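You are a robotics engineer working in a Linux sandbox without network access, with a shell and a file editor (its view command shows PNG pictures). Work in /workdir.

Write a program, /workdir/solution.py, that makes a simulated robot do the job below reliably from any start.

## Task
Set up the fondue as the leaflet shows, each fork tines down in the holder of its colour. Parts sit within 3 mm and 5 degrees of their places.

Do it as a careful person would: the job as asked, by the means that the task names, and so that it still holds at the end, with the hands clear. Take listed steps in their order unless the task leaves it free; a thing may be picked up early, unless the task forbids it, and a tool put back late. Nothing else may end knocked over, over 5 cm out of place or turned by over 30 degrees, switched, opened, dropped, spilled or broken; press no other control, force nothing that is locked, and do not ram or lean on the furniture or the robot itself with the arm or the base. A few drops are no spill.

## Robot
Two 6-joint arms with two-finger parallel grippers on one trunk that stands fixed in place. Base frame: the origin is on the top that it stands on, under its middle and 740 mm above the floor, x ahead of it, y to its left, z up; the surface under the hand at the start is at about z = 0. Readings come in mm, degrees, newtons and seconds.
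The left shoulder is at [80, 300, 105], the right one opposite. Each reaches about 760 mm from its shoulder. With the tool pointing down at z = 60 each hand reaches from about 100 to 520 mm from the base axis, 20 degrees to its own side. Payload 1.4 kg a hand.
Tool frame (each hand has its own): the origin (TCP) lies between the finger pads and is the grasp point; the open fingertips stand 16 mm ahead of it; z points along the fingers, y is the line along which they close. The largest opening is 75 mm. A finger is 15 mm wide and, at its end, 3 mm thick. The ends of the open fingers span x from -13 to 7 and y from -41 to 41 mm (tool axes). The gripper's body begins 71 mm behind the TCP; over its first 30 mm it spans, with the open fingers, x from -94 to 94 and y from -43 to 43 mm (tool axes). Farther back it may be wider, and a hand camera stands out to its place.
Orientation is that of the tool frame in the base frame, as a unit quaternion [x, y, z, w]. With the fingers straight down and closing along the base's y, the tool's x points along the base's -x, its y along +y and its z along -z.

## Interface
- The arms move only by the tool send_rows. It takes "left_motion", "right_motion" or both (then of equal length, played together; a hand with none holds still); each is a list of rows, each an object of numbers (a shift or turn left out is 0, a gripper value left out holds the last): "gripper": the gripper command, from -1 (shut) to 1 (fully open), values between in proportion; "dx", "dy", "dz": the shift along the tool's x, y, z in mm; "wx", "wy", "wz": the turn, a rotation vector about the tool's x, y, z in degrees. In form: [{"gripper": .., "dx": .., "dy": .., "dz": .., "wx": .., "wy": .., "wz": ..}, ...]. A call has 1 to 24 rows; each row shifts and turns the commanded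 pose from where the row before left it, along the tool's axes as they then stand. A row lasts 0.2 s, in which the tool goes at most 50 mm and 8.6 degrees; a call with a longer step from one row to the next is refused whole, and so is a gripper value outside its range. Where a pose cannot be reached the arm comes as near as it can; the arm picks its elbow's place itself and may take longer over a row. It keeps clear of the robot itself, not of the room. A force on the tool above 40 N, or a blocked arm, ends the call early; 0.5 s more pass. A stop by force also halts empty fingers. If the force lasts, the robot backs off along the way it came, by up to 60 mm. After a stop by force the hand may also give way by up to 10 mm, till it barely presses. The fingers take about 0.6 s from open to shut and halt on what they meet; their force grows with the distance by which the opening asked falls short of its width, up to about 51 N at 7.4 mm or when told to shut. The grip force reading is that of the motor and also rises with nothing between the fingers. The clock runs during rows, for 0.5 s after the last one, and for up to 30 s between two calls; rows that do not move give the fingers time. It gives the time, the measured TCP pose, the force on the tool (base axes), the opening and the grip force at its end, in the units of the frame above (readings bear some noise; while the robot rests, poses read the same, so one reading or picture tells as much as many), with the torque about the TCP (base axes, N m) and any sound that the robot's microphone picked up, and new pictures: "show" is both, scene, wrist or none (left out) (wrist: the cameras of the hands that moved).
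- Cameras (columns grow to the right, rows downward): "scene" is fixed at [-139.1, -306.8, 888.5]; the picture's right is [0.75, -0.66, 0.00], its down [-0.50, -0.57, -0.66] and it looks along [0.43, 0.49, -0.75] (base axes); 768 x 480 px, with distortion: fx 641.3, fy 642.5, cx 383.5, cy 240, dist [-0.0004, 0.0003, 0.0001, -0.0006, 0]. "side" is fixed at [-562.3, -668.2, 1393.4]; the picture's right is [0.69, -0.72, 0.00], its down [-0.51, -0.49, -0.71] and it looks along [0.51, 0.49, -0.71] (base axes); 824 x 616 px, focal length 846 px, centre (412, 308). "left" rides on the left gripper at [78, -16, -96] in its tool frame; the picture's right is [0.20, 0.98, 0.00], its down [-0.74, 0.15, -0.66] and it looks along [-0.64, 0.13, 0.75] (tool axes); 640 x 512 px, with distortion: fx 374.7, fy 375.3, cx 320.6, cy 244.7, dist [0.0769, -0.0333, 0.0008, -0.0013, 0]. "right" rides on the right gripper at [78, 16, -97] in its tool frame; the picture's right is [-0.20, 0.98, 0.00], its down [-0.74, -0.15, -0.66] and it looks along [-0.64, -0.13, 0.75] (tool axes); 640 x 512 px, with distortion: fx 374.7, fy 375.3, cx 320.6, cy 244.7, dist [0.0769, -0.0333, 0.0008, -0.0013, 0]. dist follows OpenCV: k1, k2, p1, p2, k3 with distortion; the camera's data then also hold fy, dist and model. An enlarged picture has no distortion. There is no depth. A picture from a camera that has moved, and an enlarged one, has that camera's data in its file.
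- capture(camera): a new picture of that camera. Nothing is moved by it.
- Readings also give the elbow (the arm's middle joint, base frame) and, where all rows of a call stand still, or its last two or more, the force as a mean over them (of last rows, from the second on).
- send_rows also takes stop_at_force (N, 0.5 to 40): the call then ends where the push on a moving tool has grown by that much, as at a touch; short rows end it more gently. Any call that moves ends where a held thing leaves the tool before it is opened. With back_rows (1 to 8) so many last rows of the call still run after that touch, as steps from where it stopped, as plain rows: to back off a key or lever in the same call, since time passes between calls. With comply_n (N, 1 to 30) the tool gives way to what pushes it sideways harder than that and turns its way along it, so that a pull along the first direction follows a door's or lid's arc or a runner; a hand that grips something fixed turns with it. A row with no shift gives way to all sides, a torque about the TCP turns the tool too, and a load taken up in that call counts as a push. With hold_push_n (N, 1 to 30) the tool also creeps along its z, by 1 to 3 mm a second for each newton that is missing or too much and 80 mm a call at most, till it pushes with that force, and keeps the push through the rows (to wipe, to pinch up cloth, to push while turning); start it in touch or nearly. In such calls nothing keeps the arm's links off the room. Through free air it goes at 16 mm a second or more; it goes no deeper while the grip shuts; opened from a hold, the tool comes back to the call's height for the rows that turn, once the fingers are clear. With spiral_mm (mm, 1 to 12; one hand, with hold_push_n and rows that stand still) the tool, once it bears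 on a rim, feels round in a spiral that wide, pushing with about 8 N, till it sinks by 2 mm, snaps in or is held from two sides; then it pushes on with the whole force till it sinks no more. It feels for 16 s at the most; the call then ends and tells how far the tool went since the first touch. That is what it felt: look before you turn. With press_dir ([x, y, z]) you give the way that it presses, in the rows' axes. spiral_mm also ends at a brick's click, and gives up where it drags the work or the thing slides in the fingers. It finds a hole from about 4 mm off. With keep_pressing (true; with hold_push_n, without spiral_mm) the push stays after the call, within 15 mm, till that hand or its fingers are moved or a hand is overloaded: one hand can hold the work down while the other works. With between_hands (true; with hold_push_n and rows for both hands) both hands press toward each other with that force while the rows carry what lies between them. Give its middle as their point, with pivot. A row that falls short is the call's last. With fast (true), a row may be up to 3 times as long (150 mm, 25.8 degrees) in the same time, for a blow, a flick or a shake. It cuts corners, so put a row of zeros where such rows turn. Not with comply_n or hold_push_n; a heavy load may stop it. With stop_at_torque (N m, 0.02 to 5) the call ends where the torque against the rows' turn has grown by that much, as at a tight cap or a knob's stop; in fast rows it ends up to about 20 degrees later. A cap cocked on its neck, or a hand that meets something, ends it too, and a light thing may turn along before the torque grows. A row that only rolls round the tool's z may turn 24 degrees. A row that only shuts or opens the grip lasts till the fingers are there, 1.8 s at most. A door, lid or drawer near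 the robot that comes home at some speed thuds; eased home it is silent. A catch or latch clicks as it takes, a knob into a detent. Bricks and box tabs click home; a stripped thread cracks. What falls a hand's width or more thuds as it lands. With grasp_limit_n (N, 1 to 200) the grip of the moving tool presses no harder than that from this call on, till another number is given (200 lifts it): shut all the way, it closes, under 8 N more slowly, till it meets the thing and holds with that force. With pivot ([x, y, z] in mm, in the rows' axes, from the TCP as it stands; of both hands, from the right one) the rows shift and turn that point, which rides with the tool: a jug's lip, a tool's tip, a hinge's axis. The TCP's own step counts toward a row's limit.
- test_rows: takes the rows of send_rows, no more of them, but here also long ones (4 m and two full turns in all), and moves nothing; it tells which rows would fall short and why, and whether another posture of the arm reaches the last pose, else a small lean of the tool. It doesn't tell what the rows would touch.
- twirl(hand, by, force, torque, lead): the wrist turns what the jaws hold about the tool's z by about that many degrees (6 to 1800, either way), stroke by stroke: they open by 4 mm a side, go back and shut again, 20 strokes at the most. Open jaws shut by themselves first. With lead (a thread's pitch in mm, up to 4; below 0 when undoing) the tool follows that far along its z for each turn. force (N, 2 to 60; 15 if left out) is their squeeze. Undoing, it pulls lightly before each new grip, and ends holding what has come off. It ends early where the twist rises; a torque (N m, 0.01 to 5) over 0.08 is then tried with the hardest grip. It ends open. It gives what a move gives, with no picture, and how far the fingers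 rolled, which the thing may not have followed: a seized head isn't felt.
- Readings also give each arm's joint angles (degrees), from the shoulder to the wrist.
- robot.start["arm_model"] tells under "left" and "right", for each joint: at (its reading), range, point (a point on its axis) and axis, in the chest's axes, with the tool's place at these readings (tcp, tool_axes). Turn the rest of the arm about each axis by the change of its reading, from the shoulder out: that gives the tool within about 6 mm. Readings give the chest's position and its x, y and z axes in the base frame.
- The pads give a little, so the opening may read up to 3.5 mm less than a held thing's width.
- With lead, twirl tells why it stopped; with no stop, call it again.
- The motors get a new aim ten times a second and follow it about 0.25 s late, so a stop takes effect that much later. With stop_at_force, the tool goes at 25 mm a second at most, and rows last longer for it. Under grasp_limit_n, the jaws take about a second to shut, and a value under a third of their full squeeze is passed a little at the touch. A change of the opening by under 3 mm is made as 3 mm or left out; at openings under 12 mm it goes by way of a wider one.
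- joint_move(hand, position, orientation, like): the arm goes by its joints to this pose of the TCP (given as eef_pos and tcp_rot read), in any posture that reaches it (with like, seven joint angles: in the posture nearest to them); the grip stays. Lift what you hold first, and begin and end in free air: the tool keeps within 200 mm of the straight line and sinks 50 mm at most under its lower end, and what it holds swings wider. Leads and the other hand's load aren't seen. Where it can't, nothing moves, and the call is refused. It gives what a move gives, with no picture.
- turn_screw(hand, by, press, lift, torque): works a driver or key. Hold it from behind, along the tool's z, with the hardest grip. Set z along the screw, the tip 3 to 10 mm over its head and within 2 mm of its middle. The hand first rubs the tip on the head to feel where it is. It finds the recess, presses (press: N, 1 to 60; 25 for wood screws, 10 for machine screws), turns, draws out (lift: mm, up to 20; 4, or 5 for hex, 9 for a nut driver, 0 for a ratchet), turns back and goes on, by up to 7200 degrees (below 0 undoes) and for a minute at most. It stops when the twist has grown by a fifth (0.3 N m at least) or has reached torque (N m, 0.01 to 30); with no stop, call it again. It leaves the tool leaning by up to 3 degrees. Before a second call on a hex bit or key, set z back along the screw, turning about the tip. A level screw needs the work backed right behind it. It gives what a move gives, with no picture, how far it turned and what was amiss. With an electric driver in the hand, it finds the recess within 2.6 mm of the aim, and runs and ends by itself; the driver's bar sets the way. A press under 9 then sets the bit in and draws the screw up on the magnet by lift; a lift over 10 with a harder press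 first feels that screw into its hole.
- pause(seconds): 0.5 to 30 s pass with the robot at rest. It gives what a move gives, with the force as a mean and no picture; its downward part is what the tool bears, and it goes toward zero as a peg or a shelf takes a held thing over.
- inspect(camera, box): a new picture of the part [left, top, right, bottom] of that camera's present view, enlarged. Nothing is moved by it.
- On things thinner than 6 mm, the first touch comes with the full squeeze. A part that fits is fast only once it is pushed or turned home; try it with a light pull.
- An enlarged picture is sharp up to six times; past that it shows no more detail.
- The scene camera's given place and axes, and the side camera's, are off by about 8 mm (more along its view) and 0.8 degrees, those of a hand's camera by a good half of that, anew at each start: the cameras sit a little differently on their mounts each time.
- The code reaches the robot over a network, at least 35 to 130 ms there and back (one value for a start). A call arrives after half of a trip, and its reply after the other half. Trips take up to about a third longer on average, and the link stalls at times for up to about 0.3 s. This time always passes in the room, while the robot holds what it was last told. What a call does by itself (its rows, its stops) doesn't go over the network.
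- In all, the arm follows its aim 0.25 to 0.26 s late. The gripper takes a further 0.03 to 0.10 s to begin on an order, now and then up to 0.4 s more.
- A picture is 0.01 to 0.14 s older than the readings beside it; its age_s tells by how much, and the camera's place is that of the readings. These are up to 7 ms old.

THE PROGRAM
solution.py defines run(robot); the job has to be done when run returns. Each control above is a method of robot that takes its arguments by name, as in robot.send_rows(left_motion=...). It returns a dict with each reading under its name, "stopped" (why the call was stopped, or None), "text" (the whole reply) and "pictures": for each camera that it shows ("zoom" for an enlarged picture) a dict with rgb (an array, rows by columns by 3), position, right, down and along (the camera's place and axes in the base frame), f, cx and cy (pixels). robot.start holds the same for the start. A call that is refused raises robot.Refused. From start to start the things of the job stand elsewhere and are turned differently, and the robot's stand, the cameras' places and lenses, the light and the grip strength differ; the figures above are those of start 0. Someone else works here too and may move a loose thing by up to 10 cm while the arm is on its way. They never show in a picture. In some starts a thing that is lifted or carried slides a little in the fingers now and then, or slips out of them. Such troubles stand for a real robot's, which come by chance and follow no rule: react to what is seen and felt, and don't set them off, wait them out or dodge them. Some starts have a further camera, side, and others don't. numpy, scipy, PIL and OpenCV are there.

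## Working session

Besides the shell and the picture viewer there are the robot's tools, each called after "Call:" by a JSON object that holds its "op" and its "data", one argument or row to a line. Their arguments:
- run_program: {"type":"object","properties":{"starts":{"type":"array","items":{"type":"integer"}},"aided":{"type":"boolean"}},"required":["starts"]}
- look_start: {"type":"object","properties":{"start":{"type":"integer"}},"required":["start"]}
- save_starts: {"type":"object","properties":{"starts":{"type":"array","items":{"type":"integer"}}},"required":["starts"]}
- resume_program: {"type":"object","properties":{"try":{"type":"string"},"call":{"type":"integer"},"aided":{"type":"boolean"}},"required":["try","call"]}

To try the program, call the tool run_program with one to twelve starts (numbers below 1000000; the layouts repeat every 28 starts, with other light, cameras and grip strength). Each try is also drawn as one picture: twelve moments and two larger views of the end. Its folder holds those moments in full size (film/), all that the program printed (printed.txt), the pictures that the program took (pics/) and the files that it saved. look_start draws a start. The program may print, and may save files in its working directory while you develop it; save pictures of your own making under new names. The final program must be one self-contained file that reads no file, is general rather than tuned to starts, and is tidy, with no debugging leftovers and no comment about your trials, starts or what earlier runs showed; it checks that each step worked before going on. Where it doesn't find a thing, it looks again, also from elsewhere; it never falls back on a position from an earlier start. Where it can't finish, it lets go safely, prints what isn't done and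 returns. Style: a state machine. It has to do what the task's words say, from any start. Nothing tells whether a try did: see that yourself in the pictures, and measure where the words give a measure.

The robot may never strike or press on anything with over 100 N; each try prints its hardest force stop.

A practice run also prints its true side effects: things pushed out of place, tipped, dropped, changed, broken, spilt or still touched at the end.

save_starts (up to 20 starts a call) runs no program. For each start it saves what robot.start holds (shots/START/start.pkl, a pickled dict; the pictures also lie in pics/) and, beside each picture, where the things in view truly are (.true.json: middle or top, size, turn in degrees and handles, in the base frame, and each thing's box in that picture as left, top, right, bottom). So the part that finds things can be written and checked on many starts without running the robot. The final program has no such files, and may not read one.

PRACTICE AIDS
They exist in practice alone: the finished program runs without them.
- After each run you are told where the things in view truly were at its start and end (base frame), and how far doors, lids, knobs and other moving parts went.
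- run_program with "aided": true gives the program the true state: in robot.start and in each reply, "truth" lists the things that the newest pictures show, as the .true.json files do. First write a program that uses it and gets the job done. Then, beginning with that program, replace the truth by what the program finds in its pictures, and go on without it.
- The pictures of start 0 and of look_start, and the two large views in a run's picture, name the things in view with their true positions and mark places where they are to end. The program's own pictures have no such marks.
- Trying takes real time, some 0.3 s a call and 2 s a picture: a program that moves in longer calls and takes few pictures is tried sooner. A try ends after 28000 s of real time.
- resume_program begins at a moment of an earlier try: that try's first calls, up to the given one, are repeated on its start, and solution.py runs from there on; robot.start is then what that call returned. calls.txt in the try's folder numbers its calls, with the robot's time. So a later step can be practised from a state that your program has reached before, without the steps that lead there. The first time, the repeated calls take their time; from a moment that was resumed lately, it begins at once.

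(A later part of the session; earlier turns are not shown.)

```bash
cd /workdir; cat dev/src/c_fit.py
```

```text
# ---------------------------------------------------------------- fitting shapes to the edges in pictures

class Frame:
    """A pose within a parent frame, with the shape that stands there, if any."""

    def __init__(self, T, shape=None, parent=None, name="", grow=-0.25):
        self.T, self.shape, self.parent, self.name, self.grow = np.array(T), shape, parent, name, grow

    @property
    def world(self):
        return self.T if self.parent is None else self.parent.world @ self.T

    def rides_on(self, other):
        return self is other or (self.parent is not None and self.parent.rides_on(other))


class View(Frame):
    """A picture and the pose of its camera."""

    def __init__(self, picture, T=None, parent=None, blockers=()):
        super().__init__(camera_pose(picture) if T is None else T, parent=parent)
        self.rgb, self.blockers = picture["rgb"], list(blockers)
        self.f = np.array([picture["f"], picture.get("fy", picture["f"])])
        self.centre = np.array([picture["cx"], picture["cy"]])
        self.dist = picture.get("dist", np.zeros(5))
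        self.size = np.array(self.rgb.shape[1::-1])
        self.levels = [cv2.GaussianBlur(np.sqrt(self.rgb.astype(np.float32) + 4) * 16, (0, 0), 0.7)]
        for _ in range(3):
            self.levels.append(cv2.pyrDown(self.levels[-1]))

    def project(self, points):
        """Pixels and depths of points in the base frame."""
        local = carry(inv(self.world), np.reshape(points, (-1, 3)))
        depth = local[:, 2]
        a, b = np.clip(local[:, :2] / np.maximum(depth, 1)[:, None], -1.3, 1.3).T
        k1, k2, p1, p2, _ = self.dist
        r = a * a + b * b
        gain = 1 + k1 * r + k2 * r * r
        bent = np.c_[a * gain + 2 * p1 * a * b + p2 * (r + 2 * a * a), b * gain + 2 * p2 * a * b + p1 * (r + 2 * b * b)]
        return bent * self.f + self.centre, depth

    def covers(self, pixels, depth, border=3):
        return (depth > 20) & (pixels > border).all(1) & (pixels < self.size - 1 - border).all(1)

    def sees(self, points, things=()):
        """Which points lie in the picture, hidden neither by the robot nor by these things."""
        seen = self.covers(*self.project(points))
        eye = self.world[:3, 3]
        for thing in [*self.blockers, *things]:
            if seen.any():
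                back = inv(thing.world)
                seen[seen] = ~thing.shape.hides(carry(back, points[seen]), carry(back, eye), thing.grow)
        return seen

    def sample(self, pixels, level=0):
        flat = (pixels.reshape(-1, pixels.shape[-2], 2) / 2 ** level).astype(np.float32)
        values = [cv2.remap(self.levels[level], flat[i:i + 30000], None, cv2.INTER_LINEAR,
                            borderMode=cv2.BORDER_REPLICATE) for i in range(0, len(flat), 30000)]
        return np.concatenate(values).reshape(*pixels.shape[:-1], 3)


def camera_pose(picture):
    return tidy(pose(np.c_[picture["right"], picture["down"], picture["along"]], picture["position"]))


class Trace:
    """The visible edge points of one thing in one view."""

    def __init__(self, view, thing, others, spacing=7):
        T, eye = thing.world, view.world[:3, 3]
        scale = norm(carry(T, thing.shape.middle) - eye) / view.f[0]
        points, tangents = thing.shape.edges(carry(inv(T), eye), max(spacing * scale, 0.8))
        points, tangents = carry(T, points), tangents @ T[:3, :3].T
        keep = view.sees(points, others) & (np.abs((unit(points - eye) * tangents).sum(1)) < 0.97)
        self.view, self.thing, self.keep, self.points = view, thing, keep, points[keep]
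        self.pixels = view.project(self.points)[0]
        self.along = unit(view.project(self.points + 0.1 * tangents[keep])[0] - self.pixels)
        self.normal = self.along[:, ::-1] * (1, -1)
        self.pull = np.stack([((view.project(self.points + axis)[0] - self.pixels) * self.normal).sum(1)
                              for axis in 0.1 * np.eye(3)], 1) / 0.1

    def slopes(self, frames):
        """Pixels by which each point moves across its edge for each mm and degree of each frame."""
        columns = []
        for frame in frames:
            sign = int(self.thing.rides_on(frame)) - int(self.view.rides_on(frame))
            axes = np.eye(3) if frame.parent is None else frame.parent.world[:3, :3]
            moment = np.cross(self.points - frame.world[:3, 3], self.pull) * RAD
            columns += [sign * self.pull @ axes, sign * moment @ axes]
        return np.hstack(columns)

    def search(self, reach, count=5):
        """Offsets and strengths of the clearest picture edges within reach across each point."""
        level = int(np.clip(np.ceil(np.log2(reach / 20)), 0, 3))
        step = 2 ** level
        across = np.arange(-int(reach / step) - 2, int(reach / step) + 3) * step
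        along = np.array([-2.5, -1.25, 0, 1.25, 2.5]) * min(step, 2)
        spots = (self.pixels[:, None, None] + along[:, None, None] * self.along[:, None, None]
                 + across[:, None] * self.normal[:, None, None])
        values = self.view.sample(spots, level)
        rises = (values[:, :, 2:] - values[:, :, :-2]) / 2
        rise = norm(rises.mean(1))
        sideways = norm(values[:, -1, 1:-1] - values[:, 0, 1:-1]) / (along[-1] - along[0]) * step
        left, mid, right = rise[:, :-2], rise[:, 1:-1], rise[:, 2:]
        peak = (mid > left) & (mid >= right) & (sideways[:, 1:-1] < 0.7 * mid)
        offset = across[2:-2] + step * 0.5 * (right - left) / np.maximum(2 * mid - left - right, 1e-6)
        floor = max(1.0, 2.2 * np.median(rise))
        strength = np.where(peak & (mid > floor), (mid - floor) / (mid - floor + 4), 0)
        best = np.argsort(-strength, 1)[:, :count]
        return np.take_along_axis(offset, best, 1), np.take_along_axis(strength, best, 1), step


class Fit:
    """Moves the free frames until the things' edges lie on the edges in the views.

    free maps each frame to how far it may be off (six standard deviations in its parent's axes, or a covariance).
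    """

    def __init__(self, views, things, free, others=(), starts=24):
        self.views, self.things, self.others = views, things, [*things, *others]
        self.frames = list(free)
        self.before = [frame.T.copy() for frame in self.frames]
        size = 6 * len(free)
        prior = np.zeros((size, size))
        for i, doubt in enumerate(free.values()):
            doubt = np.array(doubt, float)
            prior[6 * i:6 * i + 6, 6 * i:6 * i + 6] = doubt if doubt.ndim == 2 else np.diag(doubt ** 2 + 1e-8)
        self.firmness, self.cov, self.traces, self.support = np.linalg.inv(prior), prior, [], []
        spread = prior
        for _ in range(6):
            reach = self.improve(spread, starts if spread is prior else max(1, starts // 3))
            if reach <= 5:
                break
            spread = spread / 9 + self.cov * 8 / 9 * (reach > 12)
        self.improve(self.cov, 1)

    def improve(self, spread, starts):
        traces = [Trace(view, thing, self.others) for view in self.views for thing in self.things]
        self.traces = traces = [trace for trace in traces if len(trace.points) >= 3]
        self.support = []
        if not traces:
            return 0
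        slopes, offsets, strengths, coarse, fine, reaches = [], [], [], [], [], []
        for trace in traces:
            J = trace.slopes(self.frames)
            reach = np.clip(2.5 * np.percentile(np.sqrt(((J @ spread) * J).sum(1)), 80), 4, 150)
            offset, strength, step = trace.search(reach)
            slopes.append(J), offsets.append(offset), strengths.append(strength), reaches.append(reach)
            coarse.append(np.full(len(J), reach / 4)), fine.append(np.full(len(J), 0.8 * step))
        J, offsets, strengths = np.vstack(slopes), np.vstack(offsets), np.vstack(strengths)
        coarse, fine = np.concatenate(coarse), np.concatenate(fine)
        moved = np.concatenate([change(T, frame.T) for T, frame in zip(self.before, self.frames)])
        noise = np.random.default_rng(0).normal(size=(starts, len(moved)))
        noise[0] = 0
        steps = noise @ np.linalg.cholesky(spread + 1e-10 * np.eye(len(moved))).T
        squares = (J[:, :, None] * J[:, None, :]).reshape(len(J), -1)
        for blend in np.r_[np.linspace(1, 0, 9), 0, 0, 0]:
            width = fine * np.maximum(coarse / fine, 1) ** blend
            miss = (offsets - (steps @ J.T)[:, :, None]) / width[:, None]
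            match = strengths * np.exp(-0.5 * np.minimum(miss * miss, 60))
            total = match.sum(2) + 0.08
            weight = POINT_SHARE * match / total[:, :, None] / width[:, None] ** 2
            firm = (weight.sum(2) @ squares).reshape(starts, len(moved), -1) + self.firmness
            steps = np.linalg.solve(firm, ((weight * offsets).sum(2) @ J - self.firmness @ moved)[:, :, None])[:, :, 0]
        gain = POINT_SHARE * np.log(total / 0.08).sum(1) - 0.5 * (((steps + moved) @ self.firmness) * (steps + moved)).sum(1)
        best = gain.argmax()
        for i, frame in enumerate(self.frames):
            frame.T = changed(frame.T, steps[best, 6 * i:6 * i + 6])
        self.cov, self.gain = np.linalg.inv(firm[best]), gain[best]
        self.support = np.split(1 - 0.08 / total[best], np.cumsum([len(s) for s in slopes])[:-1])
        return max(reaches)

    def found(self, thing=None, view=None):
        """The share and the number of the edge points that lie on a picture edge."""
        hits = [s for t, s in zip(self.traces, self.support) if thing in (None, t.thing) and view in (None, t.view)]
        hits = np.concatenate(hits) > 0.5 if hits else np.zeros(1)
        return hits.mean(), int(hits.sum())

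    def doubt(self, frame):
        i = 6 * self.frames.index(frame)
        return self.cov[i:i + 6, i:i + 6]

    def undo(self):
        for frame, T in zip(self.frames, self.before):
            frame.T = T


POINT_SHARE = 0.15      # neighbouring edge points err alike, so each counts for only so much
```

```bash
cd /workdir; cat dev/kin.py dev/mot.py dev/truth.py dev/mont.py
```

```text
import numpy as np
from scipy.spatial.transform import Rotation as Rot
D=np.pi/180
def rx(a):
    c,s=np.cos(a*D),np.sin(a*D); return np.array([[1,0,0],[0,c,-s],[0,s,c]])
def ry(a):
    c,s=np.cos(a*D),np.sin(a*D); return np.array([[c,0,s],[0,1,0],[-s,0,c]])
def rz(a):
    c,s=np.cos(a*D),np.sin(a*D); return np.array([[c,-s,0],[s,c,0],[0,0,1]])
def pose(R=None,p=(0,0,0)):
    T=np.eye(4)
    if R is not None: T[:3,:3]=R
    T[:3,3]=p; return T
def inv(T):
    return pose(T[:3,:3].T,-T[:3,:3].T@T[:3,3])
LO=np.array([-148,-88,2,-88,2,-118.]);HI=np.array([173,118,175,88,178,118.])
L1,FA,FB,L3,L4,OFF=264.,245.,60.,74.,166.6,44.
def fk(q,side,frames=False):
    s=1 if side=='left' else -1
    A=pose(rz(-s*q[0]),(60,300*s,104.8))
    B=A@pose(ry(q[1]),(20,0,0))
    C=B@pose(ry(q[2]),(0,0,L1))
    E=C@pose(ry(q[3]),(-FB,0,FA))
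    F=E@pose(rx(-s*(q[4]-90)),(0,0,L3))
    G=F@pose(rz(-s*q[5]))@pose(None,(OFF,0,L4))
    return (A,B,C,E,F,G) if frames else G
def ik(T,side):
    s=1 if side=='left' else -1
    R=T[:3,:3]; W=T[:3,3]-OFF*R[:,0]-L4*R[:,2]-np.array([60,300*s,104.8])
    a=np.arctan2(W[1],W[0])/D
    Rl=rz(-a)@R; z=Rl[:,2]
    b=-np.arcsin(np.clip(z[1],-1,1))/D
    pit=np.arctan2(z[0],z[2])/D
    if pit<-30: pit+=360
    M=(ry(pit)@rx(b)).T@Rl
    c=np.arctan2(M[1,0],M[0,0])/D
    u=np.hypot(W[0],W[1])-20-L3*np.sin(pit*D); v=W[2]-L3*np.cos(pit*D)
    L2=np.hypot(FA,FB); k=(u*u+v*v-L1*L1-L2*L2)/(2*L1*L2)
    if abs(k)>1: return None
    e=np.arccos(k)
    q2=(np.arctan2(u,v)-np.arctan2(L2*np.sin(e),L1+L2*np.cos(e)))/D
    q3=e/D+np.arctan2(FB,FA)/D
    return np.array([-s*a,q2,q3,pit-q2-q3,90-s*b,-s*c])
def margin(q): return -99 if q is None else min((q-LO).min(),(HI-q).min())
def read_pose(r,side): return pose(Rot.from_quat(r[side+'_tcp_rot']).as_matrix(),r[side+'_eef_pos'])
def read_q(r,side): return np.array(r[side+'_joint angles'])[[0,1,3,4,5,6]]
def tool(p,az=0,tilt=0,roll=0):
    return pose(rz(az)@ry(180-tilt)@rz(roll),p)
def diff(A,B):
    return np.r_[B[:3,3]-A[:3,3],Rot.from_matrix(B[:3,:3]@A[:3,:3].T).as_rotvec()/D]
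import numpy as np,pickle,cv2
from kin import *
np.set_printoptions(precision=2,suppress=True,linewidth=200)
def cam_pose(p): return pose(np.c_[p['right'],p['down'],p['along']],p['position'])
def ortho(T):
    u,_,v=np.linalg.svd(T[:3,:3]); return pose(u@v,T[:3,3])
class Arm:
    def __init__(s,robot,side):
        s.robot,s.side=robot,side; s.last=robot.start
        s.cmd=read_pose(robot.start,side)
        s.X=ortho(inv(s.cmd)@cam_pose(robot.start['pictures'][side]))
    @property
    def T(s): return read_pose(s.last,s.side)
    @property
    def q(s): return read_q(s.last,s.side)
    def play(s,poses,grip=None,**kw):
        for i in range(0,len(poses),24):
            rows=[]
            for P in poses[i:i+24]:
                d=inv(s.cmd)@P; w=Rot.from_matrix(d[:3,:3]).as_rotvec()/D
                row=dict(zip(('dx','dy','dz','wx','wy','wz'),map(float,np.r_[d[:3,3],w])))
                if grip is not None: row['gripper']=float(grip)
                rows.append(row); s.cmd=ortho(P)
            s.last=s.robot.send_rows(**{s.side+'_motion':rows},**kw)
            if s.last['stopped']:
                print('STOP',s.last['stopped']); s.cmd=s.T; break
        return s.last
    def line(s,G,step=30,ang=6,**kw):
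        d=diff(s.cmd,G); n=int(max(np.linalg.norm(d[:3])/step,np.linalg.norm(d[3:])/ang))+1
        A=s.cmd
        return s.play([pose(Rot.from_rotvec(d[3:]*D*t).as_matrix()@A[:3,:3],A[:3,3]+d[:3]*t) for t in np.arange(1,n+1)/n],**kw)
    def joints(s,G,step=35,ang=7,**kw):
        q0,q1=ik(s.cmd,s.side),ik(G,s.side)
        for n in range(1,200):
            P=[fk(q0+(q1-q0)*t,s.side) for t in np.arange(n+1)/n]
            ds=np.array([diff(a,b) for a,b in zip(P,P[1:])])
            if np.linalg.norm(ds[:,:3],axis=1).max()<step and np.linalg.norm(ds[:,3:],axis=1).max()<ang: break
        return s.play(P[1:],**kw)
    def grip(s,gap,**kw): return s.play([s.cmd],grip=gap/37.5-1,**kw)
    def pause(s,t=1.0):
        s.last=s.robot.pause(seconds=t); return s.last
def project(p,P,C=None):
    C=cam_pose(p) if C is None else C
    x=(np.atleast_2d(P)-C[:3,3])@C[:3,:3]; u=x[:,:2]/x[:,2:]
    if 'dist' in p:
        k1,k2,p1,p2,k3=p['dist']; r=(u*u).sum(1); a,b=u.T; g=1+k1*r+k2*r*r+k3*r**3
        u=np.c_[a*g+2*p1*a*b+p2*(r+2*a*a),b*g+p1*(r+2*b*b)+2*p2*a*b]
    return u*[p['f'],p.get('fy',p['f'])]+[p['cx'],p['cy']]
def look_pose(arm,P,az,el,dist,minz=95):
    """tool pose whose camera sees P from azimuth az, elevation el, high in its picture"""
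    best=None
    d=-np.array([np.cos(el*D)*np.cos(az*D),np.cos(el*D)*np.sin(az*D),np.sin(el*D)])
    for r in range(0,360,10):
      for up in (18,10):
        R=rz(np.degrees(np.arctan2(d[1],d[0])))@ry(np.degrees(np.arccos(d[2])))@rz(r)@rx(-up)
        T=pose(R,np.array(P)-d*dist)@inv(arm.X)
        q=ik(T,arm.side); m=margin(q)
        if T[2,3]<minz or m<3: continue
        sc=min(m,15)+up*.3+T[2,3]*.01
        if best is None or sc>best[0]: best=(sc,T)
import json,glob,pickle
def truth(s):
    T={}
    for f in glob.glob(f'/workdir/shots/{s}/pics/*.true.json'):
        for t in json.load(open(f))['things']:
            T[t['name']]=t
    return T
def start(s): return pickle.load(open(f'/workdir/shots/{s}/start.pkl','rb'))
import sys,glob,numpy as np,cv2
def mont(ims,out,cols=3,scale=1.0,labels=None):
    ims=[cv2.resize(i,None,fx=scale,fy=scale,interpolation=cv2.INTER_AREA) if scale!=1 else i.copy() for i in ims]
    h=max(i.shape[0] for i in ims);w=max(i.shape[1] for i in ims)
    rows=(len(ims)+cols-1)//cols
    M=np.zeros((rows*h,cols*w,3),np.uint8)
    for k,i in enumerate(ims):
        i=np.ascontiguousarray(i)
        if labels: cv2.putText(i,str(labels[k]),(3,14),0,.5,(255,255,0),1)
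        M[k//cols*h:k//cols*h+i.shape[0],k%cols*w:k%cols*w+i.shape[1]]=i
    cv2.imwrite('/workdir/view/'+out+'.png',M[...,::-1])
def last(): return sorted(glob.glob('/workdir/runs/*'))[-1]
```

```bash
cd /workdir; cat dev/dims.py dev/d2.py dev/d3.py dev/d4.py dev/d5.py dev/ex3.py
```

```text
import sys,pickle,json
sys.path.insert(0,'/workdir/dev')
exec(open('/workdir/dev/src/a_geom.py').read()); exec(open('/workdir/dev/src/c_fit.py').read())
from truth import *; from mont import mont
np.set_printoptions(precision=2,suppress=True,linewidth=200)
def draw(view,things,others=(),g=.75):
    im=np.ascontiguousarray((255*(view.rgb/255.)**g).astype('uint8'))
    for t in things:
        tr=Trace(view,t,[*things,*others],5)
        for p in tr.pixels: cv2.circle(im,(int(p[0]*16),int(p[1]*16)),14,(0,255,255),-1,cv2.LINE_AA,4)
    return im
def loop(pts): return [(a,b) for a,b in zip(pts,pts[1:]+pts[:1])]
def slate(d):
    c=d['cx']; t=d['t']
    S=[(c+polar(d['sr'],a)[0],polar(d['sr'],a)[1]) for a in (90,210,330)]
    H=[(d['hx'],d['hs']*k) for k in (-1.5,-.5,.5,1.5)]
    rect=lambda z:loop([(x,y,z) for x,y in((-105,-80),(105,-80),(105,80),(-105,80))])
    return Shape(tubes=[(c,0,d['ri'],d['ro'],t,d['rz'])]+[(x,y,0,d['so'],t,d['sz']) for x,y in S]+[(x,y,0,d['hr'],t,68) for x,y in H]+[(x,y,0,d['co'],d['cz'],68) for x,y in H],
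      hulls=[corners((-105,-80,0),(105,80,t))],
      rings=[(c,0,d['ri'],d['rz']),(c,0,d['ro'],d['rz']),(c,0,d['ri'],t),(c,0,d['ro'],t)]+[(x,y,r,z) for x,y in S for r,z in((d['so'],d['sz']),(d['so'],t),(d['si'],d['sz']))]+[(x,y,r,z) for x,y in H for r,z in((d['co'],68),(d['co'],d['cz']),(d['ci'],68))],
      walls=[(x,y,d['so'],t,d['sz']) for x,y in S]+[(x,y,d['co'],d['cz'],68) for x,y in H]+[(x,y,d['hr'],t,d['cz']) for x,y in H],lines=rect(t)+rect(0))
def loadpic(f):
    p=json.load(open(f[:-3]+'json')); p['rgb']=cv2.imread(f)[...,::-1].copy(); return p
def tpose(t): return pose(rz(t['yaw']),t['centre'][:2]+[0])
def refine(make,d,items,fixed=(),rounds=6,reach=8):
    """items: list of (view, thing). joint least squares on dims and poses"""
    keys=[k for k in d if k not in fixed]
    for r in range(rounds):
        A=[];b=[];n=len(keys)
        for j,(v,t) in enumerate(items):
            t.shape=make(d); tr=Trace(v,t,[t],5)
            o,s,_=tr.search(max(reach*(1-r/rounds),3)); sc=s*np.exp(-.5*(o/max(reach*.5*(1-r/rounds),1.2))**2); k=sc.argmax(1); i=np.arange(len(k))
            w=np.sqrt(sc[i,k])*(sc[i,k]>.08); o=o[i,k]
            J=np.zeros((len(o),n+6*len(items))); J[:,n+6*j:n+6*j+6]=tr.slopes([t])
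            eye=v.world[:3,3]; scale=max(5*norm(carry(t.T,t.shape.middle)-eye)/v.f[0],.8)
            P0=t.shape.edges(carry(inv(t.T),eye),scale)[0]
            for c,key in enumerate(keys):
                for h in (1e-4,-1e-4):
                    P1=make({**d,key:d[key]+h}).edges(carry(inv(t.T),eye),scale)[0]
                    if len(P1)==len(P0): break
                J[:,c]=(((P1-P0)[tr.keep]@t.T[:3,:3].T)*tr.pull).sum(1)/h
            A.append(J*w[:,None]);b.append(o*w)
        A=np.vstack(A);b=np.concatenate(b)
        N=A.T@A+np.eye(A.shape[1])*.3
        x=np.linalg.solve(N,A.T@b)
        for c,key in enumerate(keys): d[key]+=x[c]
        for j,(v,t) in enumerate(items): t.T=changed(t.T,x[n+6*j:n+6*j+6])
    sd=np.sqrt(np.diag(np.linalg.inv(N)))
    print('rms',np.sqrt((b**2).mean()).round(2),' '.join('%s=%.2f(%.2f)'%(k,d[k],sd[i]) for i,k in enumerate(keys)))
    for v,t in items: t.shape=make(d)
from dims import *
import dims
L=pickle.load(open('../runs/006_start0/log.pkl','rb'))
def slate2(d):
    s=slate(d); e=d['e']
    rect=lambda z:loop([(x*(105-e),y*(80-e),z) for x,y in((-1,-1),(1,-1),(1,1),(-1,1))])
    s2=Shape(s.tubes,[corners((-105+e,-80+e,d['b']),(105-e,80-e,12-d['e2']))],s.rings,s.walls,rect(12-d['e2'])+rect(d['b']))
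    return s2
def burner(d): return Shape([(0,0,0,28,0,d['z1']),(0,0,0,d['r2'],0,d['z3']),(0,0,0,d['r3'],0,32)],rings=[(0,0,d['r0'],d['z0']),(0,0,28,d['z1']),(0,0,d['r2'],d['z2']),(0,0,d['r2'],d['z3']),(0,0,d['r3'],32),(0,0,d['rd'],32.1)],walls=[(0,0,28,0,d['z1'])])
def ring(d): return Shape([(0,0,d['ri'],d['r'],8,11),(0,0,24,28,0,9)],rings=[(0,0,d['r0'],d['z0']),(0,0,d['r'],11),(0,0,d['ri'],11)]+[(*polar(d['dr'],a)[:2],d['ds'],11.1) for a in range(0,360,45)],walls=[(0,0,28,0,9)])
def stand(d):
    P=[polar(56,a)[:2] for a in (90,210,330)]
    lug=[corners((d['l0'],-d['lw'],d['z1']),(d['l1'],d['lw'],d['lz']),pose(rz(a))) for a in (90,210,330)]
    ln=[]
    for c in lug: ln+=loop([c[i] for i in (1,3,7,5)])
    return Shape([(0,0,d['ri'],62,d['z0'],d['z1'])]+[(x,y,0,d['lr'],0,d['z0']) for x,y in P],lug,rings=[(0,0,r,z) for r in (d['ri'],62) for z in (d['z0'],d['z1'])]+[(x,y,d['lr']-.3,0.3) for x,y in P],walls=[(x,y,d['lr'],0,d['z0']) for x,y in P],lines=ln)
def pot(d):
    ears=[corners((-d['ew'],50,d['e0']),(d['ew'],d['el'],d['e1']),pose(rz(a))) for a in (0,180)]
    ln=[]
    for a in (0,180):
        for z in (d['e0'],d['e1']):
            P=carry(pose(rz(a)),[(-d['ew'],54,z),(-d['ew'],d['el'],z),(d['ew'],d['el'],z),(d['ew'],54,z)]); ln+=list(zip(P,P[1:]))
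    return Shape([(0,0,d['ri'],min(53,d['rb']),0,d['zt']),(0,0,0,51,0,4)],ears,rings=[(0,0,53,d['zt']),(0,0,d['ri'],d['zt']),(0,0,d['rb'],0)],walls=[(0,0,d['rw'],0,50)],lines=ln)
def guard(d): return Shape([(0,0,d['ri'],d['ro'],d['z2'],24),(0,0,50,56,d['z0'],d['z1']),(0,0,38,42,d['z1'],d['z1']+4)],rings=[(0,0,56,d['z0']),(0,0,56,d['z1']),(0,0,d['ro'],d['z2']),(0,0,d['ro'],24),(0,0,d['ri'],24),(0,0,d['ri'],d['z3'])],walls=[(0,0,d['ro'],d['z2'],24)])
def lid(d): return Shape([(0,0,0,36,d['z0'],d['z1']),(0,0,0,d['kr'],d['k0'],d['k1']),(0,0,0,d['nr'],0,25),(0,0,0,18,5,d['z1']+3)],rings=[(0,0,36,d['z0']),(0,0,36,d['z1']),(0,0,d['kr'],d['k0']),(0,0,d['kr'],d['k1'])],walls=[(0,0,d['kr'],d['k0'],d['k1']),(0,0,d['nr'],13,d['k0'])])
S=[('fondue slate',slate2,dict(cx=-25,t=12,sr=56,hx=82,hs=38,ri=29.3,ro=33,rz=18,so=8.5,si=4.5,sz=24,hr=9,co=10.4,ci=4.5,cz=57,e=.5,e2=.5,b=.5),('t','sz','sr'),[5]),
('fondue burner',burner,dict(r0=28,z0=0.3,z1=20,r2=24,z2=24,z3=30.5,r3=22.5,rd=11),(),[]),
('flame ring',ring,dict(r0=28,z0=0.3,r=27.3,ri=12,dr=20,ds=2.5),(),[5]),
('pot stand',stand,dict(ri=36,z0=61,z1=65,lr=3.5,l0=54,l1=62,lw=5,lz=70.5),(),[]),
('fondue pot',pot,dict(ri=50,rb=52,rw=53,zt=56,ew=17,el=70,e0=39,e1=46),(),[7]),
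('splash guard',guard,dict(ri=30,ro=32,z0=4,z1=6,z2=16,z3=15),(),[7]),
('fondue lid',lid,dict(z0=4,z1=7,kr=10.7,k0=18,k1=28,nr=4.5),('k1',),[8])]
if __name__=='__main__':
  ims=[]
  for name,make,d,fixed,extra in S:
    if name.split()[1] not in sys.argv[1:]: continue
    items=[(View(loadpic('../runs/003_start2/pics/00%d_zoom.png'%k)),Frame(tpose(truth(2)[name]),make(d))) for k in extra]
    items+=[(View(l['zoom']),Frame(tpose(truth(0)[name]),make(d))) for l in L if l['name']==name]
    for it in range(3):
        for v,t in items:
            F=Fit([v],[t],{t:[10,10,10,2,2,4] if it==0 else [2,2,2,1,1,1]},starts=200)
        refine(make,d,items,fixed,reach=8)
    print(name,[change(tpose(truth(0)[name]),t.T).round(1) for v,t in items[len(extra):]])
    if name!='fondue slate': ims+=[draw(v,[t])[:,-640:] for v,t in items[len(extra):]]
  mont(ims,'a',3,.85)
from dims import *
L=pickle.load(open('../runs/006_start0/log.pkl','rb'))
W=lambda x,y,r,a,b:(x,y,r,a,r,b)
def slate(d):
    c=-25; t=12; e=d['e']
    S=[(c+polar(56,a)[0],polar(56,a)[1]) for a in (90,210,330)]
    H=[(82,38*k) for k in (-1.5,-.5,.5,1.5)]
    rect=lambda z:loop([(x*(105-e),y*(80-e),z) for x,y in((-1,-1),(1,-1),(1,1),(-1,1))])
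    return Shape(tubes=[(c,0,29.6,32.2,t,17)]+[(x,y,0,8,t,d['sz']) for x,y in S]+[(x,y,0,8.8,t,67) for x,y in H]+[(x,y,0,10,d['cz'],d['hz']) for x,y in H],
      hulls=[corners((-104,-79,1),(104,79,11.5))],
      rings=[(c,0,d['ri'],d['rz']),(c,0,d['ro'],d['rz2']),(c,0,d['ri2'],t),(c,0,d['ro2'],t)]+[(x,y,r,z) for x,y in S for r,z in((d['so'],d['sz']),(d['so2'],t))]+[(x,y,r,z) for x,y in H for r,z in((d['co'],d['hz']),(d['co'],d['cz']))],
      walls=[W(x,y,d['so2'],t,d['sz']) for x,y in S]+[W(x,y,d['co'],d['cz'],d['hz']) for x,y in H]+[W(x,y,d['hr'],t,d['cz']) for x,y in H],lines=rect(d['tz'])+rect(d['b']))
def burner(d): return Shape([(0,0,0,26,1,d['z1']),(0,0,0,d['r2'],1,d['z3']),(0,0,0,d['r3'],1,32)],rings=[(0,0,d['r0'],d['z0']),(0,0,28,d['z1']),(0,0,d['r2'],d['z2']),(0,0,d['r2'],d['z3']),(0,0,d['r3'],32),(0,0,d['rd'],32.1)],walls=[W(0,0,28,2,d['z1'])])
def stand(d):
    P=[polar(56,a)[:2] for a in (90,210,330)]
    lug=[corners((d['l0'],-d['lw'],d['z1']),(d['l1'],d['lw'],d['lz']),pose(rz(a))) for a in (90,210,330)]
    ln=[]
    for c in lug: ln+=loop([c[i] for i in (1,3,7,5)])
    return Shape([(0,0,d['ri'],62,d['z0'],d['z1'])]+[(x,y,0,3.5,.5,d['z0']) for x,y in P],lug,rings=[(0,0,r,z) for r in (d['ri'],62) for z in (d['z0'],d['z1'])]+[(x,y,3.6,0.2) for x,y in P],walls=[W(x,y,d['lr'],0,d['z0']) for x,y in P],lines=ln)
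def pot(d):
    ears=[corners((-d['ew'],53,d['e0']),(d['ew'],d['el'],d['e1']),pose(rz(a))) for a in (0,180)]
    ln=[]
    for a in (0,180):
        for z in (d['e0'],d['e1']):
            P=carry(pose(rz(a)),[(-d['ew'],54,z),(-d['ew'],d['el'],z),(d['ew'],d['el'],z),(d['ew'],54,z)]); ln+=list(zip(P,P[1:]))
    k=(53-d['rw'])/56
    return Shape([(0,0,d['rw']-2.6+k*(z+14),d['rw']+k*z-.3,max(z,1),z+14) for z in (0,14,28,42)]+[(0,0,0,45,1,4)],ears,rings=[(0,0,53,56),(0,0,d['ri'],56),(0,0,d['rw'],d['zb'])],walls=[(0,0,d['rw'],0,53,56)],lines=ln)
def guard(d): return Shape([(0,0,d['ri'],d['ro'],d['z2'],24),(0,0,50,56,d['z0'],d['z1']),(0,0,40,45,d['z1'],d['z1']+3),(0,0,34,40,d['z1']+3,d['z1']+5)],rings=[(0,0,56,d['z0']),(0,0,56,d['z1']),(0,0,d['ro'],d['z2']),(0,0,d['ro'],24),(0,0,d['ri'],24),(0,0,d['ri'],d['z3'])],walls=[W(0,0,d['ro'],d['z2'],24)])
def fork(d):
    # z from tip (0) to the handle's end (157); tines spread along x
    w=d['w']
    return Shape([(0,0,0,d['hr']-.3,d['h1'],d['h2']),(0,0,0,1.5,22,d['h0'])],rings=[(0,0,d['r0'],d['h0']),(0,0,d['hr'],d['h1']),(0,0,d['r3'],d['h3'])],walls=[W(0,0,d['hr'],d['h1'],d['h2']),W(0,0,d['sr'],25,d['h0']),(0,0,d['r0'],d['h0'],d['hr'],d['h1'])],
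      lines=[((s*w,0,4),(s*w,0,d['t1'])) for s in(1,-1)]+[((s*d['wi'],0,4),(s*d['wi'],0,16)) for s in(1,-1)]+[((-w,0,d['t1']),(w,0,d['t1']))])
def fpose(t): return pose(rz(t['yaw'])@rx(t['tilt']),t['centre'])@pose(None,(0,0,-78.5))
S=[('fondue slate',slate,dict(ri=29.3,ro=32.7,ri2=29.2,ro2=33,rz=17,rz2=18,so=8.3,so2=8.5,sz=24,hr=9,co=10.4,cz=57,hz=68,e=.3,tz=12,b=.5),(),[5]),
('fondue burner',burner,dict(r0=27.6,z0=0.3,z1=22,r2=24.4,z2=24,z3=30.6,r3=23.5,rd=12),('r0',),[]),
('pot stand',stand,dict(ri=36,z0=61,z1=65,lr=3.85,l0=52,l1=60,lw=5.7,lz=70.5),(),[]),
('fondue pot',pot,dict(ri=50.3,rw=47.5,zb=.5,ew=15.5,el=69.5,e0=40,e1=46),(),[7]),
('splash guard',guard,dict(ri=31.8,ro=34,z0=6,z1=8,z2=16,z3=14),(),[7])]
if __name__=='__main__':
  ims=[]
  for name,make,d,fixed,extra in S:
    items=[(View(loadpic('../runs/003_start2/pics/00%d_zoom.png'%k)),Frame(tpose(truth(2)[name]),make(d))) for k in extra]
    items+=[(View(l['zoom']),Frame(tpose(truth(0)[name]),make(d))) for l in L if l['name']==name]
    for it in range(2):
        for v,t in items:
            F=Fit([v],[t],{t:[10,10,10,2,2,4] if it==0 else [2,2,2,1,1,1]},starts=200)
        refine(make,d,items,fixed,reach=4.5)
    print(name)
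    if name in('fondue pot','splash guard'): ims+=[draw(v,[t])[:,-640:] for v,t in items[-2:]]
  d=dict(w=4,wi=2,t1=22,hr=6,sr=2,h0=90,h1=94,h2=154,h3=156.3,r3=5,r0=3.5)
  items=[]
  for c in ('white','blue','yellow'):
    items+=[(View(loadpic('../runs/003_start2/pics/006_zoom.png')),Frame(fpose(truth(2)[c+' fondue fork']),fork(d)))]
    items+=[(View(l['zoom']),Frame(fpose(truth(0)[c+' fondue fork']),fork(d))) for l in L if 'fork' in l['name'] and l['el']<60]
  for it in range(2):
      for v,t in items:
          F=Fit([v],[t],{t:[8,8,8,2,1,3] if it==0 else [2,2,2,1,1,1]},starts=200)
      refine(fork,d,items,('h3',),reach=4.5)
  ims+=[draw(v,[t])[:,:640] for v,t in items[:2]]
  mont(ims,'a',3,.9)
from dims import *
import kin
def X0(s):
    sg=1 if s=='left' else -1
    out=[]
    for k in range(40):
        d=start(k); out.append(inv(kin.read_pose(d,s))@camera_pose(d['pictures'][s]))
    return tidy(np.mean(out,0))
X={s:X0(s) for s in('left','right')}
def fingers(d,gap):
    H=[];ln=[]
    for s in (1,-1):
        P=lambda x,y,z:(x,s*(gap/2+y),z)
        H.append([P(6,.3,15.5),P(6,1.2,15.5),P(-3,.3,15.5),P(-3,1.2,15.5),P(6,.3,-10),P(6,4,-10),P(-24,.3,-10),P(-24,2,-10)])
        H.append([P(6,1,-10),P(6,4,-10),P(-24,1,-10),P(-24,2,-10),P(6,3,-53),P(6,19,-53),P(-60,3,-53),P(-60,19,-53)])
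        a,b,c=P(7,d['ya'],14.5),P(7,d['yb'],d['zb']),P(7,d['yc'],-50)
        e,f=P(d['xe'],d['ye'],14),P(d['xf'],d['yf'],-25)
        ln+=[(a,P(7,d['ya']+(d['yb']-d['ya'])*.92,14.5+(d['zb']-14.5)*.92)),(b,c),(e,f),(P(6.5,.3,d['zt']),P(6.5,1.6,d['zt'])),(P(5,d['yt'],16),P(-3,d['yt'],16))]
    return Shape(hulls=H,lines=ln)
if __name__=='__main__':
    for s in X: print(s,X[s][:3].round(4))
    d=dict(ya=2,yb=5.5,zb=-10,yc=20.5,xe=-6,ye=0,xf=-41,yf=0,zt=16,yt=0)
    L=pickle.load(open('../runs/005_start0/log.pkl','rb'))
    ims=[]
    for l in L[:2]:
        v=View(l['own'],X['left']); t=Frame(np.eye(4),fingers(d,l['gap'])); ims.append(draw(v,[t]))
    v=View(start(1)['pictures']['right'],X['right']); t=Frame(np.eye(4),fingers(d,75)); ims.append(draw(v,[t]))
    mont([i[150:] for i in ims],'a',3)
from d4 import *
def fingers(d,gap):
    ln=[]
    for s in (1,-1):
        P=lambda x,y,z:np.array((x,s*(gap/2+y),z))
        a,b,c=P(d['xa'],d['ya'],15),P(d['xb'],d['yb'],d['zb']),P(d['xc'],d['yc'],-50)
        e,f=P(d['xe'],d['ye'],14),P(d['xf'],d['yf'],-25)
        ln+=[(a,a+(b-a)*.9),(b+(c-b)*.05,c),(P(d['xa']-.5,d['ya']*.2,d['zt']),P(d['xa']-.5,d['ya']*.8,d['zt']))]
        if gap>60 or gap>30 and s==(1 if SIDE=='left' else -1): ln+=[(e,f),(P(5,d['yt'],16),P(-3,d['yt'],16))]
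    return Shape(hulls=[corners((500,0,0),(501,1,1))+[-600,0,-100]+[0,0,0]],lines=ln)
d=dict(xa=7,ya=2,xb=7,yb=5.5,zb=-10,xc=7,yc=20.5,xe=-6,ye=0,xf=-41,yf=0,zt=16,yt=0)
G=[]
for r in ('007_start0','007_start2','007_start8'):
    L=[l for l in pickle.load(open(f'../runs/{r}/log.pkl','rb')) if l['tag']=='big'][:12]
    G.append(('left',[(l['pic'],l['gap']) for l in L]))
for s in range(1,30):
    st=start(s)
    for c in('left','right'): G.append((c,[(st['pictures'][c],75)]))
groups=[]
for side,pics in G:
    M=Frame(X[side]); groups.append((side,M,[(View(p,np.eye(4),M),g) for p,g in pics]))
    for v,g in groups[-1][2]: v.levels=v.levels
keys=[k for k in d if k not in('xa','zt')]
def mk(d,g):
    s=fingers(d,g); s.middle=np.zeros(3); return s
for r in range(7):
    n=len(keys); N=np.zeros((n+6*len(groups),)*2); b=np.zeros(len(N)); res=[]
    for j,(SIDE,M,vs) in enumerate(groups):
        if r<2:
            M.T=X[SIDE].copy(); v,g=vs[0]; t=Frame(np.eye(4),mk(d,g)); F=Fit([v],[t],{M:[3.5,3.5,3.5,.4,.4,.4]},starts=60)
        idx=np.r_[np.arange(n),n+6*j+np.arange(6)]
        for v,g in vs:
            t=Frame(np.eye(4),mk(d,g)); tr=Trace(v,t,[],5); o,s,_=tr.search(6 if r<4 else 4); sc=s*np.exp(-.5*(o/(3 if r<4 else 1.2))**2); k=sc.argmax(1); i=np.arange(len(k)); w=np.sqrt(sc[i,k])*(sc[i,k]>.1)*.4/.4; o=o[i,k]
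            J=np.zeros((len(o),n+6)); J[:,n:]=tr.slopes([M]); eye=v.world[:3,3]; sp=max(5*norm(eye)/v.f[0],.8); P0=t.shape.edges(eye,sp)[0]
            for c,key in enumerate(keys):
                for h in(1e-4,-1e-4):
                    P1=mk({**d,key:d[key]+h},g).edges(eye,sp)[0]
                    if len(P1)==len(P0):break
                J[:,c]=((P1-P0)[tr.keep]*tr.pull).sum(1)/h
            A=J*w[:,None]; N[np.ix_(idx,idx)]+=A.T@A; b[idx]+=A.T@(o*w); res.append(o[w>0])
        pr=1/np.array([3,3,3,.35,.35,.35])**2; N[idx[n:],idx[n:]]+=pr; b[idx[n:]]-=pr*change(X[SIDE],M.T)
    N[range(n),range(n)]+=1
    x=np.linalg.solve(N,b)
    for c,k in enumerate(keys): d[k]+=x[c]
    for j,(SIDE,M,vs) in enumerate(groups): M.T=changed(M.T,x[n+6*j:n+6*j+6])
    print(np.concatenate(res).std().round(2),len(np.concatenate(res)),{k:round(float(v),2) for k,v in d.items()})
E_=np.array([change(X[s],M.T) for s,M,_ in groups]); print(E_[:6],E_.mean(0),E_.std(0)); print(np.sqrt(np.diag(np.linalg.inv(N)))[:n+12])
ims=[]
for j,k in((0,0),(0,1),(0,2),(0,3),(3,0),(4,0)):
    SIDE,M,vs=groups[j]; v,g=vs[k]; ims.append(draw(v,[Frame(np.eye(4),mk(d,g))])[150:])
mont(ims,'a',3)
from mot import *
from truth import truth
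import os
def poses(L,T,n):
    rng=np.random.default_rng(1); out=[]
    P=np.array(T['fondue slate']['centre'][:2]+[20.]); az0=np.degrees(np.arctan2(300-P[1],60-P[0]))
    while len(out)<n:
        G=tool(P+[rng.uniform(-130,30),rng.uniform(-110,110),rng.uniform(85,200)],az0+180+rng.uniform(-100,100),rng.uniform(-15,30),rng.uniform(-25,25))
        if margin(ik(G,'left'))<4 or G[0,3]>480: continue
        x=inv(G@L.X)@np.r_[P,1]
        if abs(x[0]/x[2])<.45 and -.45<x[1]/x[2]<.1: out.append(G)
    return out
def run(robot):
    import sys
    s=int(os.getcwd().split('start')[-1]); T=truth(s)
    L=Arm(robot,'left'); log=[]
    def snap(tag):
        r=L.last; log.append(dict(tag=tag,T=L.T,q=L.q,cmd=L.cmd,pic=r['pictures']['left'],F=r['left_force'],M=r['left_torque'],gap=r['left_finger_gap']))
    L.joints(tool([330,280,190],0,20))
    for i,G in enumerate(poses(L,T,26)):
        L.joints(G); L.play([L.cmd]*5,show='wrist',grip=(1,-1,0,-.6)[i%4]); snap('big')
        if i in(0,1):
            for ax in (0,1,2):
                for d in (2,2,2,-2,-2,-2,-2,2):
                    G=L.cmd.copy(); G[ax,3]+=d; L.play([G]*3,show='wrist'); snap('small%d'%ax)
    pickle.dump(log,open('log.pkl','wb'))
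```

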